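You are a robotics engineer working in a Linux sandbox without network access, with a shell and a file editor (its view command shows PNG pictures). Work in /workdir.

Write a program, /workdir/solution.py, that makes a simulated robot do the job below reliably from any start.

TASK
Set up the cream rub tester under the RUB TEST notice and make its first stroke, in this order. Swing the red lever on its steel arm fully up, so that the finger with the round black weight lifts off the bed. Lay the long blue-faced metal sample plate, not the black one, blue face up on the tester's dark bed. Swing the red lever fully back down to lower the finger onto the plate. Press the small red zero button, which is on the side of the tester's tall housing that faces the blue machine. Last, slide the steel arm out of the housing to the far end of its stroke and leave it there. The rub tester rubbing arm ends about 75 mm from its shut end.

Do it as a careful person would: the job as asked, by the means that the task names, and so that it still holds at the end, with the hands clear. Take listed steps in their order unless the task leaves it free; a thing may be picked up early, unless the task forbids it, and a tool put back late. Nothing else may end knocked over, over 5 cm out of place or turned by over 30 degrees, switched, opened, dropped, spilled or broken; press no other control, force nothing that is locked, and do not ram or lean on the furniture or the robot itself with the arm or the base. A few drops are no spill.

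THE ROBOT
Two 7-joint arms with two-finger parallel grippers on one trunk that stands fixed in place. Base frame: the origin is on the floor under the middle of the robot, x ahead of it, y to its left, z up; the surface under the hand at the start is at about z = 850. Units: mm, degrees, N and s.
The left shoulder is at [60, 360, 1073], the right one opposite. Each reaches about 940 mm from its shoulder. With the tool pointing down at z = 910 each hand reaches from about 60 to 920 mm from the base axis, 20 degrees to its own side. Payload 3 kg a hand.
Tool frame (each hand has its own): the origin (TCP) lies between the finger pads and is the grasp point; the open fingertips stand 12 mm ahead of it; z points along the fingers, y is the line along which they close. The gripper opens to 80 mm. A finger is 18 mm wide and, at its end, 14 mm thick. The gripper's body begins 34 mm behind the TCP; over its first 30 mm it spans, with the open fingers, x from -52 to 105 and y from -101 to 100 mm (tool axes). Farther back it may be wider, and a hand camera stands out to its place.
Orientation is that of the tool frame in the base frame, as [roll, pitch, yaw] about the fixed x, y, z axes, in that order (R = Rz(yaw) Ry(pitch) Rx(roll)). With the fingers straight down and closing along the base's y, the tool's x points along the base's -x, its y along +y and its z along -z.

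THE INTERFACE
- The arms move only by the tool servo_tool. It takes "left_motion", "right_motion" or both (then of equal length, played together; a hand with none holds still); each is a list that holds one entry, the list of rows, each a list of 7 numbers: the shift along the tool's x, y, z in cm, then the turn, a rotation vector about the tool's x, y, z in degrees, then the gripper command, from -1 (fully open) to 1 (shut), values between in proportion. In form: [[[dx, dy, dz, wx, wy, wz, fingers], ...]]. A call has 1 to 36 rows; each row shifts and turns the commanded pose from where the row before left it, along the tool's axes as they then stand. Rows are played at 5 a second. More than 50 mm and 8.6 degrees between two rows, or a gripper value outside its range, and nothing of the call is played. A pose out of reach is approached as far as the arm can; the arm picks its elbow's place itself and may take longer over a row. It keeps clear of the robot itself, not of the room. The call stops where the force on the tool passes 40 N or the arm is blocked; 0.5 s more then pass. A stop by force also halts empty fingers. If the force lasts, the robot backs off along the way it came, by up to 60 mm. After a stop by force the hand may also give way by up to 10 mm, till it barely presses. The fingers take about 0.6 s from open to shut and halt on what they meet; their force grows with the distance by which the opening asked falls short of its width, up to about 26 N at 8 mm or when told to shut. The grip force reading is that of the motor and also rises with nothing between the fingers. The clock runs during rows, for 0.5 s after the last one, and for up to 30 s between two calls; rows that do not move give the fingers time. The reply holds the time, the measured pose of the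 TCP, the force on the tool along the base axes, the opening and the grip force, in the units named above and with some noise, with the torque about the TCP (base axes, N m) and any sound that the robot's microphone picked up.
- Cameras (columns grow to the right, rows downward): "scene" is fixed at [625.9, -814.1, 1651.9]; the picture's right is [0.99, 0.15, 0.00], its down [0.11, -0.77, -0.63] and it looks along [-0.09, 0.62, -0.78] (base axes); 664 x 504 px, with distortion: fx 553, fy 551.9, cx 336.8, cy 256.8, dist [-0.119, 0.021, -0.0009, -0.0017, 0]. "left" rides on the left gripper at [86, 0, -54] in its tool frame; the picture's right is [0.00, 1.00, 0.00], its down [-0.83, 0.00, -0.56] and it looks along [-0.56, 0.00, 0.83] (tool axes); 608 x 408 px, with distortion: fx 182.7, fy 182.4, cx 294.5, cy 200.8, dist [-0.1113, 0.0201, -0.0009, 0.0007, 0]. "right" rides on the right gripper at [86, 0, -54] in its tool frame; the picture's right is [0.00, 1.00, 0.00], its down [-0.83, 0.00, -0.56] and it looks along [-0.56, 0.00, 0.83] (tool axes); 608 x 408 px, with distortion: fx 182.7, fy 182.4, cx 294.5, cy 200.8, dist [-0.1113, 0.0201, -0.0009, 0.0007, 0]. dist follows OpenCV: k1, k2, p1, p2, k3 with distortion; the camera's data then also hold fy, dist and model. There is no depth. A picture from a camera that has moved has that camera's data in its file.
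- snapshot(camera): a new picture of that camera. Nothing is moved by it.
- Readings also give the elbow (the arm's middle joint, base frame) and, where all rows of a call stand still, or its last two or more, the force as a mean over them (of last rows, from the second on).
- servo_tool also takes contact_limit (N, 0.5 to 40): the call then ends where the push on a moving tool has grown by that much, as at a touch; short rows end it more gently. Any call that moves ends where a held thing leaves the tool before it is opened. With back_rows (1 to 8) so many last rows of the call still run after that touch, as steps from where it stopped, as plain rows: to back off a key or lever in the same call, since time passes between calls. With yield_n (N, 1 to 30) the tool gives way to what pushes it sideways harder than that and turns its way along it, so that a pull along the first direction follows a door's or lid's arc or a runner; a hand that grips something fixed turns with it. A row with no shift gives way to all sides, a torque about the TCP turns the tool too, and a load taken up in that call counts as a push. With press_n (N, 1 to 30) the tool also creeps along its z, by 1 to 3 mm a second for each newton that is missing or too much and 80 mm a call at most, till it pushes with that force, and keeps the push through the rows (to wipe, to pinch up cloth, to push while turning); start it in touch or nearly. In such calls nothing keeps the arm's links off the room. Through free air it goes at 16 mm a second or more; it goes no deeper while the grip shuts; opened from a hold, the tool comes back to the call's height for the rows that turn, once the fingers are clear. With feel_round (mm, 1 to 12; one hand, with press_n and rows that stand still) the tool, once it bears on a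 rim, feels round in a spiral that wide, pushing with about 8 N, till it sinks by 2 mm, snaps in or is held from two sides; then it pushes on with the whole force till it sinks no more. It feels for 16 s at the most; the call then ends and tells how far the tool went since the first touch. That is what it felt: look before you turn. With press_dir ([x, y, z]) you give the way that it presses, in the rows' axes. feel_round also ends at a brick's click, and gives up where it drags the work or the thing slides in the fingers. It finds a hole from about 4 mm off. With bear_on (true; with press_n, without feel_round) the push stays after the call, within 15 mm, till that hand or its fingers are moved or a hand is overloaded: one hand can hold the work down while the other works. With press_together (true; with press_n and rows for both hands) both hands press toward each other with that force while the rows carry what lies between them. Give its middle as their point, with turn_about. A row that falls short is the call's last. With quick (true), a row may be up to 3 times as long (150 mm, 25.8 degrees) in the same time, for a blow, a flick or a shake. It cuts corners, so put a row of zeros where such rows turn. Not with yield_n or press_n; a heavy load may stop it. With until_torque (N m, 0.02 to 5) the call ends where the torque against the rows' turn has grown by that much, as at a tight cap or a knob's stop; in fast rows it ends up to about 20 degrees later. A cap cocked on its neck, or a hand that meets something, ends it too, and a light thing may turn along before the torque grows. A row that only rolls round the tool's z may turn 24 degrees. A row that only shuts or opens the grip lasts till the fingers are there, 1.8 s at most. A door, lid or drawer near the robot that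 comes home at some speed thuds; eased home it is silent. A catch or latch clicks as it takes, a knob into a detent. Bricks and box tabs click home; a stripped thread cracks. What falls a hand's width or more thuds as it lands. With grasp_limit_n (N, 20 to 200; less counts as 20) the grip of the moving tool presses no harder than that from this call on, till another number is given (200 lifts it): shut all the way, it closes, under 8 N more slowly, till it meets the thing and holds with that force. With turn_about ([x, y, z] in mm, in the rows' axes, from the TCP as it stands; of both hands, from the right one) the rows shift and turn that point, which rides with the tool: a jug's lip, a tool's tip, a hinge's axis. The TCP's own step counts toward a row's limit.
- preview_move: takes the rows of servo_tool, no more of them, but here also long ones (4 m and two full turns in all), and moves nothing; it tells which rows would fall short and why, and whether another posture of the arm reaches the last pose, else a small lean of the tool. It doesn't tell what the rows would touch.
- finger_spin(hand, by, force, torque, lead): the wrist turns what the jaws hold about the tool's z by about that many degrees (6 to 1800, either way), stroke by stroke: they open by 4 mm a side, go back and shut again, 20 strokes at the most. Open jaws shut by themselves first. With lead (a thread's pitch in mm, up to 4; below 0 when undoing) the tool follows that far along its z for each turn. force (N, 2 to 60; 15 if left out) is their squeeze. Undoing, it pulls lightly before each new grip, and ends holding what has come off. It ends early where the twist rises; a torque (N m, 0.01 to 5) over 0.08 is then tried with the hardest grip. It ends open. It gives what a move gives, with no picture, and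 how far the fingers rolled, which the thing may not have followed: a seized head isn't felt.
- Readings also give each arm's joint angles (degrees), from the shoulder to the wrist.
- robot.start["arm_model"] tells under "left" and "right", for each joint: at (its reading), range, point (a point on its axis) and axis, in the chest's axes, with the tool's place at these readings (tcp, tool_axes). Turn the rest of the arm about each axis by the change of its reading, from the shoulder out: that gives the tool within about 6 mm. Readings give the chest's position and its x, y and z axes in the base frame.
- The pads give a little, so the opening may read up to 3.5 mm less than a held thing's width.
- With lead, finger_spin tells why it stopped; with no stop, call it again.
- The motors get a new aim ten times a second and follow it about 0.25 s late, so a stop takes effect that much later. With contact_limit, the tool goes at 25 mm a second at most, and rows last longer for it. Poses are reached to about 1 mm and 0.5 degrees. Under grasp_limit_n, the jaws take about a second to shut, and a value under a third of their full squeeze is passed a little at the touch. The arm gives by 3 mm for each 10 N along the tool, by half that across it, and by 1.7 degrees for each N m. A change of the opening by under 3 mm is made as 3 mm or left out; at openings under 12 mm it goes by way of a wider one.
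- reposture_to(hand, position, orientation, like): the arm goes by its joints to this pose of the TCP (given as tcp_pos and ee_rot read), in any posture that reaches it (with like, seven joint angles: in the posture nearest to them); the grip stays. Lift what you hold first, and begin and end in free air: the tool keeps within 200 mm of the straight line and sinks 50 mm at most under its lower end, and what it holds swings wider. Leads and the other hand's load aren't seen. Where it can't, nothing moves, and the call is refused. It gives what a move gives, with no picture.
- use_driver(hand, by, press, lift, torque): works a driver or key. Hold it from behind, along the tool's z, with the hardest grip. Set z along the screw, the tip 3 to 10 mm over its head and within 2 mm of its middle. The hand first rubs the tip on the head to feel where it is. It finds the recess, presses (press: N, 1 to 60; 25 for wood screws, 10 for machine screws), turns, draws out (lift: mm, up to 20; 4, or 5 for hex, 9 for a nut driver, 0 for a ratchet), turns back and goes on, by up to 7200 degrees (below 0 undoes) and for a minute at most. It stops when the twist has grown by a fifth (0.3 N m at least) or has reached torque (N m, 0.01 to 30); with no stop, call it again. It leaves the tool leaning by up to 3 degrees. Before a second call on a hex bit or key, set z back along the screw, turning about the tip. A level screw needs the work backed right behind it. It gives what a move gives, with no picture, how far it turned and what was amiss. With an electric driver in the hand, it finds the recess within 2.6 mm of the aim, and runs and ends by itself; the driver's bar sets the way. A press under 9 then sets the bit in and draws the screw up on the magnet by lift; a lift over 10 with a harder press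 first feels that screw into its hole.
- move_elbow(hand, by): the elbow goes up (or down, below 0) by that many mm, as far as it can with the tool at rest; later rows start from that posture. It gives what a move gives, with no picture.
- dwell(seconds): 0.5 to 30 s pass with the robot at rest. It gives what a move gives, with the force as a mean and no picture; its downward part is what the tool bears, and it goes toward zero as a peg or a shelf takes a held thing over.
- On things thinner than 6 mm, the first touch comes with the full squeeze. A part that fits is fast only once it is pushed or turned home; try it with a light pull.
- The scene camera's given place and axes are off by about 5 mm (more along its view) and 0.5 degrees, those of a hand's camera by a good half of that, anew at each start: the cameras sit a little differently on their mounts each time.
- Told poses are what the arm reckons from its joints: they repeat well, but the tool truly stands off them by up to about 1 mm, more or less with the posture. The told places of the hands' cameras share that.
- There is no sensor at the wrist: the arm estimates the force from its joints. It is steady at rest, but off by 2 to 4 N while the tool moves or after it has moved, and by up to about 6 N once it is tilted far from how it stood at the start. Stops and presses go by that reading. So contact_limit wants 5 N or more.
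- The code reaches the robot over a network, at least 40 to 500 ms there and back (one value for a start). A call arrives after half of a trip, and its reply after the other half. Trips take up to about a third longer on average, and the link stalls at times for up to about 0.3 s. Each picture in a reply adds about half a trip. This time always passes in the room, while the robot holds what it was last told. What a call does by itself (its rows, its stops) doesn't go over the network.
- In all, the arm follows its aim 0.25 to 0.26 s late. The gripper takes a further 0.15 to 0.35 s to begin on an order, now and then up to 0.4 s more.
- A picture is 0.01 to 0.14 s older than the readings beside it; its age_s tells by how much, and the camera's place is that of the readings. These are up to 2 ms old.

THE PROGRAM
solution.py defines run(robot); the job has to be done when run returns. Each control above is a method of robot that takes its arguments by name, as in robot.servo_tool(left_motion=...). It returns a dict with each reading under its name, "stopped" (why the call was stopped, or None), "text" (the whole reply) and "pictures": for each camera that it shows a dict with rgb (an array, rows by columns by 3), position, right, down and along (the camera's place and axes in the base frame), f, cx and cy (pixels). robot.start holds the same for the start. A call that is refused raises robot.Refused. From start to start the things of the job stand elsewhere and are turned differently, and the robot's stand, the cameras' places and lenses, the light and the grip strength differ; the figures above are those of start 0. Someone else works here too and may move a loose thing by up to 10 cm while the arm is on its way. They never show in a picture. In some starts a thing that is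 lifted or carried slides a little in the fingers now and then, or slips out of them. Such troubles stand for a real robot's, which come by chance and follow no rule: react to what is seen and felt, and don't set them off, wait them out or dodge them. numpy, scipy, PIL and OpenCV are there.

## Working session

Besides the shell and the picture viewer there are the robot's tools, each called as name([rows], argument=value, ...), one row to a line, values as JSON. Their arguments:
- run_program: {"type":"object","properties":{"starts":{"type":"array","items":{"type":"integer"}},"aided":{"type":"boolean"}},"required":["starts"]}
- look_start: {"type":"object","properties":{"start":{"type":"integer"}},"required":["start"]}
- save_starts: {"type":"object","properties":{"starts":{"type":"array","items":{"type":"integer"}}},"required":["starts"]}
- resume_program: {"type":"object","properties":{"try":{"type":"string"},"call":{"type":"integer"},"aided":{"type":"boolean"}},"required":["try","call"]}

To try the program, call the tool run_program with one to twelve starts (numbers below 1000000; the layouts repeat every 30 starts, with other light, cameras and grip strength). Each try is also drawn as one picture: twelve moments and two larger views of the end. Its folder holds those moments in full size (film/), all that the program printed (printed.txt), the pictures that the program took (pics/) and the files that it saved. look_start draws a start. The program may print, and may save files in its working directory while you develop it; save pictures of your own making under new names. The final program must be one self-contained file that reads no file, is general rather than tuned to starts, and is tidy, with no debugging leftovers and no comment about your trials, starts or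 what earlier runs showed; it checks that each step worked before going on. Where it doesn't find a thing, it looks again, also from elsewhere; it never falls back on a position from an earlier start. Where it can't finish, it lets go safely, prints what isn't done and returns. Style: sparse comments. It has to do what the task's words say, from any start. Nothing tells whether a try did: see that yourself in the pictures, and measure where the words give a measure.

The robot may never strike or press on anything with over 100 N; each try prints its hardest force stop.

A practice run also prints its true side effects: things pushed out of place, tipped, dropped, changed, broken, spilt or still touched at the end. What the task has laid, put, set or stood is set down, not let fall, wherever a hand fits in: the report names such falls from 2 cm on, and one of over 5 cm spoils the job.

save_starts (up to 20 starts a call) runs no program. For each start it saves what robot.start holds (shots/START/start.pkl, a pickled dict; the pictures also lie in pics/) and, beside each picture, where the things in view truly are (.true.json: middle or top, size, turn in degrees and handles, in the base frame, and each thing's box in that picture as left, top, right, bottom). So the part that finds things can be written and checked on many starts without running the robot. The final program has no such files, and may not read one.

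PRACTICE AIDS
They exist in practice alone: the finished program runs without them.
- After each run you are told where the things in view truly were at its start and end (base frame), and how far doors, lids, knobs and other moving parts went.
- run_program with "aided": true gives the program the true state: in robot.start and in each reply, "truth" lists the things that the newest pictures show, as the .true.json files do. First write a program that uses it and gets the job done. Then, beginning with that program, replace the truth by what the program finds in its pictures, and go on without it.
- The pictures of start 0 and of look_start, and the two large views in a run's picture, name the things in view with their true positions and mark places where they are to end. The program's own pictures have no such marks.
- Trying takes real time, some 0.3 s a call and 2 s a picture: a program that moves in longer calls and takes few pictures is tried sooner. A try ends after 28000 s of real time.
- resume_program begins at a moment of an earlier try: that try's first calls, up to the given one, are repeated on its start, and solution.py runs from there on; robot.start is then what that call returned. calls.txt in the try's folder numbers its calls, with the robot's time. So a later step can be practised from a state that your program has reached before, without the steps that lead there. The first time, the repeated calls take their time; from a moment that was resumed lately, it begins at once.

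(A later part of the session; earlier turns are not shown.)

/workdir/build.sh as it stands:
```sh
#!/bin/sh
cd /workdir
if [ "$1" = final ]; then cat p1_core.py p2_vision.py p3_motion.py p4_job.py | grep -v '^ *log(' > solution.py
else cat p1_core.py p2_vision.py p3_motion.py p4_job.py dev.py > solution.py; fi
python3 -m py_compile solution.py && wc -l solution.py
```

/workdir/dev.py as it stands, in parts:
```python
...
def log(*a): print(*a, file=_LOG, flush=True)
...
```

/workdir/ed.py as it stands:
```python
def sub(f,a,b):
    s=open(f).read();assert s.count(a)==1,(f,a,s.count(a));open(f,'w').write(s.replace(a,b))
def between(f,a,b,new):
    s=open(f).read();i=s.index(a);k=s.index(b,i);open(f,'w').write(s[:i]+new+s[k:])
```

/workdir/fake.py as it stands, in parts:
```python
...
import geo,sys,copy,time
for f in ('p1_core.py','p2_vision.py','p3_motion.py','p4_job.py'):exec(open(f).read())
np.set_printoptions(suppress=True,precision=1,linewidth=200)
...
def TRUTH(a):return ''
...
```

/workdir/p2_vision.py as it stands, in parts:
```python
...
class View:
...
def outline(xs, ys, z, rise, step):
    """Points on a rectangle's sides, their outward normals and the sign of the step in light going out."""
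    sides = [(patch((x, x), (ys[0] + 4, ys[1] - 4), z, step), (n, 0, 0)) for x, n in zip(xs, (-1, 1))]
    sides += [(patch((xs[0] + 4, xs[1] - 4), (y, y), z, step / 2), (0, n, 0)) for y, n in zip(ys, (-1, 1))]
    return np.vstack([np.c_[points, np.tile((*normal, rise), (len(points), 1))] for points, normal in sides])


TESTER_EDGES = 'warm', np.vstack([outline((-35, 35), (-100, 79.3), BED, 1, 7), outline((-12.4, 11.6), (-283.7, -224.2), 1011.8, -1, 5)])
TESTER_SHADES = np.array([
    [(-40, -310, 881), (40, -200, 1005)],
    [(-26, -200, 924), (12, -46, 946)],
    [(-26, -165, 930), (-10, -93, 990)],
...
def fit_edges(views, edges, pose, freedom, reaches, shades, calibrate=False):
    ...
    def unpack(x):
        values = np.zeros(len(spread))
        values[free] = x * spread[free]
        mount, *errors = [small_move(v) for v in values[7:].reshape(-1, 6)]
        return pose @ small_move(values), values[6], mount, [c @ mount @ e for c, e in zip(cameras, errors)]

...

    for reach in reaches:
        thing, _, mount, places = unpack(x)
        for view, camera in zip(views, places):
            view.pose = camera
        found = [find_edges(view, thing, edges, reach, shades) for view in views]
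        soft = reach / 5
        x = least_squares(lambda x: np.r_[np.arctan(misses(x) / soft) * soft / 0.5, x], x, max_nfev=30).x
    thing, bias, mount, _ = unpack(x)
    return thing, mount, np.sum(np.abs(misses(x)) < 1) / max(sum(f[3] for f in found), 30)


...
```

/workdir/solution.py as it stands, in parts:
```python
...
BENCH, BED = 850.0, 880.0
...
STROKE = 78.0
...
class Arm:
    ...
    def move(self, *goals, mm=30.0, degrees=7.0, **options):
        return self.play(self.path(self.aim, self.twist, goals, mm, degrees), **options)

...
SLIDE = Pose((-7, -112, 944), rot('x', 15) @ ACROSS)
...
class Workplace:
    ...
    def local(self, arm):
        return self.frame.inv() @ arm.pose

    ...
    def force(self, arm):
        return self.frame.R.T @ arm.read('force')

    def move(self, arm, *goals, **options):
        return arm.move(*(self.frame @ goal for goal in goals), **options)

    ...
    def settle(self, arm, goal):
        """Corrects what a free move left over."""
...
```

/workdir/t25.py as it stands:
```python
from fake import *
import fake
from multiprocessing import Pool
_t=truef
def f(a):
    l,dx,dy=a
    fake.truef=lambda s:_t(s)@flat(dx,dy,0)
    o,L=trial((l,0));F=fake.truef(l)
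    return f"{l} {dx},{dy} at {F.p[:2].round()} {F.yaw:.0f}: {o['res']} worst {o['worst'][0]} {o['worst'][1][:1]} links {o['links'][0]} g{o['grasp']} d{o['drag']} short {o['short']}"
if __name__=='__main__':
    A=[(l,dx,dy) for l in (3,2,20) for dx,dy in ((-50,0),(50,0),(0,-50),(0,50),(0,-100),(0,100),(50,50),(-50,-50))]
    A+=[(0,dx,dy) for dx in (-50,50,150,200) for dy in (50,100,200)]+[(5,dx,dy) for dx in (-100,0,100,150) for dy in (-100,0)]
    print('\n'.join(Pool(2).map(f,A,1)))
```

```bash
cd /workdir && sed -n 760,1090p solution.py
```

```text
            for pose in SURVEY:
                self.travel(arm, pose + shift)
                views.append(self.look(arm))
            frame = match(TESTER_COLOURS, views, self.frame.p, 40, 2.5, self.frame.yaw + np.arange(-7, 8))[1]
            frame, mount, share = fit_edges(
                views, TESTER_EDGES, frame, (10, 10, 0, 0, 0, 3), (6, 4, 2.5), [(frame, TESTER_SHADES)], calibrate=True)
            if share > 0.65:
                self.frame, arm.mount = frame, mount
                return
        raise Unfinished('the tester could not be measured')

    def read_lever(self, travel=0.0):
        """The lever's angle and the steel arm's travel."""
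        arm = self.take_over(self.main)
        for shift in ((0, 0, 0), (-30, 20, 0), (-30, -20, -15)):
            self.travel(arm, LEVER_VIEW + shift + (0, travel, 0))
            state = find_lever(self.look(arm), self.frame)
            if state is not None:
                return state[0], max(state[1], 0.0)
        raise Unfinished('the lever was not seen')

    def swing(self, arm, pose_at, angle, end, beyond, step):
        """Leads the lever to an angle, and by up to so many degrees beyond it till its stop is felt.

        The arm gives under the load, and a sideways push would slide the steel arm, so the hand
        takes its place along the arc from its measured height."""
        way = np.sign(end - angle)
        angles = np.sort(np.linspace(angle, end + way * beyond, 40))
        heights = np.array([pose_at(a).p[2] for a in angles])
        stalls = 0
        for _ in range(24):
            height = self.local(arm).p[2]
            near = beyond > 0 and way * (end - angle) < step + 2
            rise = way * (2.5 if near else step)
            on_arc = pose_at(np.interp(height + rise, heights, angles))
            free = self.move(arm, on_arc.at_height(self.aim(arm).p[2] + rise), mm=2.5)
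            angle = np.interp(self.local(arm).p[2], heights, angles)
            stalled = way * (end - angle) < 3 and (self.local(arm).p[2] - height) / rise < 0.35
            stalls = stalls + 1 if stalled else 0
            if not free or way * (angle - end) > beyond - 0.5 or np.linalg.norm(self.force(arm)) > (22 if stalls > 1 else 33):
                break

    def hook_lever(self, arm, angle, travel):
        """Lifts the lever from below till it stands free of the steel arm."""
        under = hook_pose(angle) + (0, travel, -6)
        self.travel(arm, under + (-55, 0, 45), HOOK_GAP)
        self.move(arm, under + (-25, 0, 0))
        if self.settle(arm, under + (-25, 0, 0)) and self.move(arm, under, mm=6, contact_limit=8):
            self.swing(arm, lambda a: hook_pose(a) + (0, travel, 0), angle, HOOK_END, 0, 5)
        free = self.local(arm) + (0, -2, -6)
        self.move(arm, free, free + (-45, 0, 0), mm=8)

    def clamp_lever(self, arm, angle, travel):
        """Clamps the half-raised lever and turns it up to its stop."""
        hold = clamp_pose(angle) + (0, travel, 0)
        self.travel(arm, hold.back(70), 34)
        self.move(arm, hold.back(25))
        if self.settle(arm, hold.back(25)) and self.move(arm, hold, mm=5, contact_limit=8):
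            arm.grip(20)
            arm.grip(0)
            if 9 < arm.gap < 23:
                shift = (self.local(arm).p - hold.p) * (1, 0, 1) + (0, travel, 0)
                self.swing(arm, lambda a: clamp_pose(a, np.clip(1.25 * (a - angle), 0, 10)) + shift,
                           min(angle, LEVER_UP - 1), LEVER_UP, 14, 4)
                self.move(arm, self.local(arm))
            arm.grip(34)
        self.move(arm, self.local(arm).back(60))

    def raise_lever(self):
        angle, travel = self.read_lever()
        for _ in range(6):
            hooked = angle < HOOK_END - 8
            (self.hook_lever if hooked else self.clamp_lever)(self.main, angle, travel)
            angle, travel = self.read_lever()
            if not hooked and angle > LEVER_UP - 3:
                return
        raise Unfinished('the lever did not come fully up')

    def lower_lever(self):
        arm = self.main
        angle, travel = self.read_lever()
        for _ in range(3):
            over = push_pose(angle) + (0, travel + 2, 7)
            self.travel(arm, over.at_height(1050))
            self.move(arm, over, mm=15)
            if self.settle(arm, over):
                self.swing(arm, lambda a: push_pose(a) + (0, travel - 1, 0), max(angle, 5), 0, 7, 7)
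            off = self.local(arm) + (0, -1, 5)
            self.move(arm, off, off.at_height(1050))
            angle, travel = self.read_lever()
            if angle < 3:
                return
        raise Unfinished('the lever did not come fully down')

    def sight_plate(self, arm, near=None):
        return find_plate(self.look(arm), self.frame, near)

    def seek_plate(self):
        """Looks for the blue plate with the hand's and the room's cameras, then from other places."""
        plate = self.sight_plate(self.working) or find_plate(View(self.picture('scene')), self.frame)
        for pose in BENCH_VIEWS:
            if plate is None and self.arm_for(pose):
                self.travel(self.working, pose)
                plate = self.sight_plate(self.working)
        if plate is None:
            raise Unfinished('the blue plate was not found')
        return plate

    def choose_grasp(self, plate):
        """The roomiest grasp with which the plate can go under the finger, or None."""
        arm, options = self.main, []
        for turn, (rank, offset) in product((0, 180), enumerate((38, 48))):
            grasp = grasp_pose(plate @ flat(0, 0, turn), offset)
            lowest = grasp + (0, 0, 12 if over_bed(plate) else 0)
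            room = min(self.room_at(arm, lowest), self.room_at(arm, hover(grasp)))
            if room > 9:
                twist = self.twist(arm, grasp, grasp_pose(LAID, offset))
                elbow = arm.chain.forward(self.posture(arm, lowest))[1][3]
                options.append((min(room, 22) - 4 * rank - twist / 40 + elbow[2] / 15, grasp))
        return max(options, key=lambda option: option[0])[1] if options else None

    def choose_drag(self, plate):
        """An arm and a pose to drag the plate with; near a wall the hand stands off the middle and leans away."""
        ways = np.array([rot('z', angle)[:, 0] for angle in range(0, 360, 15)])
        away = ways[np.argmax(distance(plate.p + 30 * ways + 90 * UP, FIXED))]
        outer = plate(np.clip(60 * away @ plate.R, (-45, -14, 0), (45, 14, 0)))
        options = []
        for spot, lean in ((plate.p, 0), (outer, 0), (outer, 14), (outer, 28)):
            leaning = Rotation.from_rotvec(np.radians(lean) * np.cross(UP, away)).as_matrix()
            for arm, yaw in product(self.arms, range(-180, 180, 15)):
                press = drag_pose(spot, leaning @ down(yaw))
                above = self.room_at(arm, hover(press))
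                if above > 3:
                    room = min(above, self.room_at(arm, press, 0), 20)
                    in_view = plate.R[:, 2] @ down(yaw)[:, 0]
                    options.append((room + 20 * in_view - 5 * (arm is not self.main) - abs(yaw) / 40, room, arm, press))
            if any(option[1] > 12 for option in options):
                break
        if not options:
            raise Unfinished('no hand gets near the blue plate')
        return max(options, key=lambda option: option[0])[2:]

    def touch_down(self, arm, pose, margin):
        """Lowers the hand till it touches; how far above the pose that was."""
        self.move(arm, pose + margin * UP, mm=15)
        self.settle(arm, pose + margin * UP)
        self.move(arm, pose + -6 * UP, mm=1.2, contact_limit=6)
        return self.local(arm).p[2] - pose.p[2]

    def drag_plate(self, arm, plate, press):
        """Draws the plate over the bench into the open."""
        if self.room_at(arm, press, 0) < -3:
            raise Unfinished('no hand gets at the blue plate')
        arm.grip(0)
        if self.touch_down(arm, press, 22) > -4:
            start = self.local(arm)
            arm.load = start.inv() @ plate
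            ends = [start + (*(share * (OPEN_SPOT - plate.p[:2])), 0) for share in (1, 0.6, 0.3)]
            end = next((end for end in ends if self.posture(arm, end) is not None), ends[-1])
            routes = [[end]] + [[Pose((x, *start.p[1:]), start.R), end] for x in (end.p[0], -200)]
            routes += [[start + (0, y, 0), end + (0, y, 0)] for y in (-15, 15)]
            self.move(arm, *self.best_route(arm, routes, 8)[0], mm=8, press_n=8, press_dir=(-UP @ start.R).tolist())
        arm.load, arm.aim = None, arm.pose
        self.move(arm, hover(self.local(arm)), mm=15)
        arm.grip(OPEN)

    def holds_plate(self, arm):
        return abs(arm.gap - PLATE[1]) < 4

    def check_load(self, arm):
        """Measures the plate's pose in the fingers; False if it is gone or has slid too far."""
        if not self.holds_plate(arm):
            return False
        pose, _, share = fit_edges(
            [self.look(arm)], PLATE_EDGES, arm.pose @ arm.load, (8, 1, 3, 2, 5, 1), (22, 10, 4, 2.5), [])
        arm.load = arm.pose.inv() @ pose
        return share > 0.6 and arm.load.p[0] < -24 and arm.load.tilt > 172

    def pick_plate(self, arm, plate, grasp):
        if self.touch_down(arm, grasp, 11) > 3.5:
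            return False
        self.move(arm, self.local(arm) + 0.7 * UP)
        arm.grip(0)
        if not self.holds_plate(arm):
            return False
        arm.load = self.local(arm).inv() @ Pose(plate.p, grasp.R @ down(180))
        self.move(arm, self.aim(arm) + ((HIGH if over_bed(plate) else LOW) - plate.p[2]) * UP, mm=6)
        return self.check_load(arm)

    def carry_plate(self, arm):
        """Carries the plate just above the bench to the bed's side; False if it did not get there."""
        start = self.aim(arm) @ arm.load
        routes = []
        for x, y in (OPEN_SPOT, (-185, 40), (-210, 190)):
            turn = [flat(x, y, plate.yaw, LOW) for plate in (start, BESIDE)]
            routes += [[*turn, BESIDE], [flat(min(x, -200), start.p[1], start.yaw, LOW), *turn, BESIDE]]
        routes = [[plate @ arm.load.inv() for plate in route] for route in [[BESIDE]] + routes]
        route, room = self.best_route(arm, routes, 14)
        return room > 0 and self.move(arm, *route, mm=20, degrees=6) and self.check_load(arm)

    def room_to_lay(self, arm):
        """Whether hand and links, as they now stand, would stay clear on the way to the bed."""
        goal = LAID.at_height(HIGH) @ arm.load.inv()
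        return self.room(arm, goal, arm.chain.inverse(self.frame @ goal, arm.joints)[0], arm.gap) > 2

    def put_plate(self, arm):
        """Slips the plate in from the side, under the raised finger, and lowers it between the stops."""
        def bring(plate, **options):
            return self.move(arm, plate @ arm.load.inv(), **options)

        if not over_bed(self.local(arm) @ arm.load):
            if not (self.carry_plate(arm) and self.room_to_lay(arm) and bring(BESIDE.at_height(HIGH), mm=10)):
                return
        if bring(LAID.at_height(HIGH), mm=5, contact_limit=8):
            if self.check_load(arm):
                bring(LAID.at_height(HIGH))
                bring(LAID + -4 * UP, mm=2, contact_limit=6)
                arm.load = None
        elif self.holds_plate(arm):
            bring(BESIDE.at_height(HIGH), mm=10)

    def let_go(self, arm):
        """Sets down whatever the hand holds and lifts the open hand."""
        if arm.load and self.holds_plate(arm):
            self.move(arm, self.local(arm).at_height(BENCH + TIP - 4), mm=3, contact_limit=6)
        arm.load = None
        arm.grip(max(GRASP_GAP, arm.opening))
        here = self.local(arm)
        self.move(arm, here.at_height(max(here.p[2], HOVER)), mm=15)

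    def advance_plate(self, plate):
        """Takes the plate a stage nearer its place; returns where it was last seen from close by, or None."""
        leans = plate.tilt > 3
        grasp = None if leans else self.choose_grasp(plate)
        arm, pose = (self.main, grasp) if grasp else self.choose_drag(plate)
        self.travel(self.take_over(arm), hover(pose), GRASP_GAP)
        seen = self.sight_plate(arm, plate)
        if seen is None or seated(seen):
            return seen
        turn = wrap(seen.yaw - plate.yaw, 180)
        if np.linalg.norm(seen.p - plate.p) > 6 or abs(turn) > 3 or (seen.tilt > 3) != leans:
            return seen
        pose = Pose(seen.p, rot('z', turn)) @ (pose + -plate.p)
        if grasp:
            if self.pick_plate(arm, seen, pose):
                self.put_plate(arm)
            self.let_go(arm)
            self.travel(arm, BED_VIEW)
        else:
            self.drag_plate(arm, seen, pose)
        return self.sight_plate(arm)

    def lay_plate(self):
        seen = None
        for _ in range(20):
            plate = seen or self.seek_plate()
            self.unwind(self.working)
            if seen and seated(seen):
                return
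            seen = self.advance_plate(plate)
        raise Unfinished('the plate could not be laid on the bed')

    def press_button(self):
        touch = button_pose()
        before = touch + (0, -15, 0)
        arm = self.arm_for(touch, touch + (-30, -45, 60))
        if arm is None:
            raise Unfinished('neither arm reaches the zero button')
        self.travel(arm, touch + (-30, -45, 60))
        for shift in ((0, 0, 0), (0, 0, 3), (0, 0, -3)):
            self.move(arm, before + shift, mm=15)
            self.settle(arm, before + shift)
            pressed = False
            for depth in np.arange(2, 18, 2.5):
                home = pressed
                free = self.move(arm, touch + shift + (0, depth, 0), mm=4)
                pressed = pressed or 'click' in str(arm.reply.get('heard'))
                if home or not free or -self.force(arm)[1] > 31:
                    break
            self.move(arm, before, mm=8)
            if pressed:
                break
        self.move(arm, touch + (-30, -45, 60))
        if not pressed:
            raise Unfinished('the zero button did not click')

    def make_stroke(self):
        arm = self.main
        angle, travel = self.read_lever()
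        for _ in range(3):
            hold = SLIDE + (0, travel, 0)
            over = hold.back(30)
            self.travel(arm, hold.back(60).at_height(1050), 60)
            self.move(arm, over, mm=20)
            if self.settle(arm, over) and self.move(arm, hold, mm=5, contact_limit=8):
                arm.grip(0)
                if abs(arm.gap - 34) < 6:
                    if self.move(arm, SLIDE + (0, STROKE, 0), mm=5, contact_limit=25):
                        self.settle(arm, SLIDE + (0, STROKE, 0))
                arm.grip(60)
            off = self.local(arm).back(60)
            self.move(arm, off, off.at_height(1060), mm=20)
            angle, travel = self.read_lever(STROKE / 2)
            if abs(travel - STROKE) < 4:
                break
        else:
            raise Unfinished('the steel arm did not reach the end of its stroke')
        if angle > 4:
            raise Unfinished('the lever did not stay down')


def run(robot):
    job = Job(robot)
    steps = [
        ('find the tester', job.find_tester),
        ('swing the lever up', job.raise_lever),
        ('lay the blue plate on the bed', job.lay_plate),
        ('swing the lever down', job.lower_lever),
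        ('press the zero button', job.press_button),
        ('slide the steel arm out', job.make_stroke),
    ]
    for index, (_, step) in enumerate(steps):
        try:
            step()
        except (Unfinished, robot.Refused) as reason:
            print(f'Stopped: {reason}. Not done:', '; '.join(name for name, _ in steps[index:]))
            if job.working:
                job.let_go(job.working)
            return
    job.park(job.working)
    print('Done.')
```

```bash
cd /workdir && ./build.sh >/dev/null && (time python3 fake.py 0 2 2>&1 | tail -20); (time python3 t25.py 2>&1 | tail -30); python3 -m pyflakes solution.py 2>&1 | head; ./build.sh final
```

```text
18 0 ok (-210, 4, 137) (-1, 'left', array([ -42.,  152., 1170.]), '') (31, 'right', array([ -0.,  38., 888.]), 'plate') 2 0 0 0 487 0
18 1 ok (-199, 49, 120) (-1, 'left', array([ -42.,  152., 1170.]), '') (31, 'right', array([ -0.,  38., 888.]), 'plate') 2 0 0 0 488 0
60 trials; fail 0 drag 0.13333333333333333 repost 0.65 rows 505.21666666666664
2 50,50 at [ 662. -746.] -45: ok worst 7 r links 25 g1 d2 short 0
2 -50,-50 at [ 520. -746.] -45: ok worst 7 r links 12 g1 d1 short 0
20 -50,0 at [ 485. -640.] -45: ok worst 7 r links 31 g1 d0 short 0
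20 50,0 at [ 555. -710.] -45: ok worst 7 r links 31 g1 d0 short 0
20 0,-50 at [ 485. -710.] -45: ok worst 7 r links 31 g1 d0 short 0
20 0,50 at [ 555. -640.] -45: ok worst 7 r links 31 g1 d0 short 0
20 0,-100 at [ 449. -746.] -45: ok worst 7 r links 31 g1 d0 short 0
20 0,100 at [ 591. -604.] -45: ok worst 7 r links 31 g1 d0 short 0
20 50,50 at [ 591. -675.] -45: ok worst 7 r links 31 g1 d0 short 0
20 -50,-50 at [ 449. -675.] -45: ok worst 7 r links 31 g1 d0 short 0
0 -50,50 at [595. -60.] 0: ok worst 7 r links 31 g2 d0 short 0
0 -50,100 at [595. -10.] 0: ok worst 7 r links 31 g2 d0 short 0
0 -50,200 at [595.  90.] 0: ok worst 7 r links 30 g1 d2 short 0
0 50,50 at [695. -60.] 0: ok worst 7 r links 30 g2 d0 short 0
0 50,100 at [695. -10.] 0: ok worst 7 r links 30 g1 d0 short 0
0 50,200 at [695.  90.] 0: ok worst 7 l links 31 g2 d0 short 0
0 150,50 at [795. -60.] 0: FAIL : NO ARM worst 99  links 99 g0 d0 short 0
0 150,100 at [795. -10.] 0: FAIL : NO ARM worst 99  links 99 g0 d0 short 0
0 150,200 at [795.  90.] 0: FAIL : NO ARM worst 99  links 99 g0 d0 short 0
0 200,50 at [845. -60.] 0: FAIL : NO ARM worst 99  links 99 g0 d0 short 0
0 200,100 at [845. -10.] 0: FAIL : NO ARM worst 99  links 99 g0 d0 short 0
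0 200,200 at [845.  90.] 0: FAIL : NO ARM worst 99  links 99 g0 d0 short 0
5 -100,-100 at [ 545. -510.] 0: FAIL plate: the right arm found no free way worst 12 r links 31 g2 d0 short 0
5 -100,0 at [ 545. -410.] 0: ok worst 7 r links 31 g1 d0 short 0
5 0,-100 at [ 645. -510.] 0: ok worst 7 r links 31 g2 d0 short 0
5 0,0 at [ 645. -410.] 0: ok worst 7 r links 31 g2 d0 short 0
5 100,-100 at [ 745. -510.] 0: ok worst 7 r links 31 g2 d0 short 0
5 100,0 at [ 745. -410.] 0: ok worst 7 r links 31 g2 d0 short 0
5 150,-100 at [ 795. -510.] 0: FAIL button: neither arm reaches the zero button worst 7 r links 31 g2 d0 short 0
5 150,0 at [ 795. -410.] 0: ok worst 7 r links 31 g2 d0 short 0
python3.13: No module named pyflakes
1090 solution.py
real	2m6.868s
user	4m9.594s
sys	0m0.236s

real	1m23.003s
user	2m40.046s
sys	0m0.167s
```

```bash
cd /workdir && python3 - <<'E'
from ed import sub
sub('p2_vision.py', "    thing, bias, mount, _ = unpack(x)\n    return thing, mount", "    thing, _, mount, _ = unpack(x)\n    return thing, mount")
E
grep -n "abs(arm.gap - 34)" -B3 -A6 p4_job.py; grep -n "log(" p*.py | grep -v "np.log" | wc -l; awk 'length>130' solution.py | wc -l
```

```text
340-            if self.settle(arm, over) and self.move(arm, hold, mm=5, contact_limit=8):
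341-                arm.grip(0)
342-                log('slide grip', arm.gap, self.force(arm))
343:                if abs(arm.gap - 34) < 6:
344-                    if self.move(arm, SLIDE + (0, STROKE, 0), mm=5, contact_limit=25):
345-                        self.settle(arm, SLIDE + (0, STROKE, 0))
346-                    log('slid', self.local(arm).p, self.force(arm), arm.reply['stopped'], TRUTH(arm))
347-                arm.grip(60)
348-            off = self.local(arm).back(60)
349-            self.move(arm, off, off.at_height(1060), mm=20)
25
1
```

```bash
cd /workdir && python3 - <<'E'
from ed import sub
sub('p4_job.py', """                if abs(arm.gap - 34) < 6:
                    if self.move(arm, SLIDE + (0, STROKE, 0), mm=5, contact_limit=25):
                        self.settle(arm, SLIDE + (0, STROKE, 0))
                    log('slid', self.local(arm).p, self.force(arm), arm.reply['stopped'], TRUTH(arm))
""", """                if abs(arm.gap - 34) < 6 and self.move(arm, SLIDE + (0, STROKE, 0), mm=5, contact_limit=25):
                    self.settle(arm, SLIDE + (0, STROKE, 0))
                log('slid', self.local(arm).p, self.force(arm), arm.reply['stopped'], TRUTH(arm))
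""")
sub('p2_vision.py', """TESTER_EDGES = 'warm', np.vstack([outline((-35, 35), (-100, 79.3), BED, 1, 7), outline((-12.4, 11.6), (-283.7, -224.2), 1011.8, -1, 5)])""",
"""TESTER_EDGES = 'warm', np.vstack([
    outline((-35, 35), (-100, 79.3), BED, 1, 7),
    outline((-12.4, 11.6), (-283.7, -224.2), 1011.8, -1, 5),
])""")
E
./build.sh final; awk 'length>125{print FNR": "length}' solution.py; grep -n "log\|TRUTH\|truth" solution.py; cp solution.py final_v1.py
```

```text
1092 solution.py
287: 126
316: 128
802: 126
319:        r, g, b = np.moveaxis(np.log(cv2.GaussianBlur(rgb, (0, 0), 0.8) + 6), 2, 0)
```

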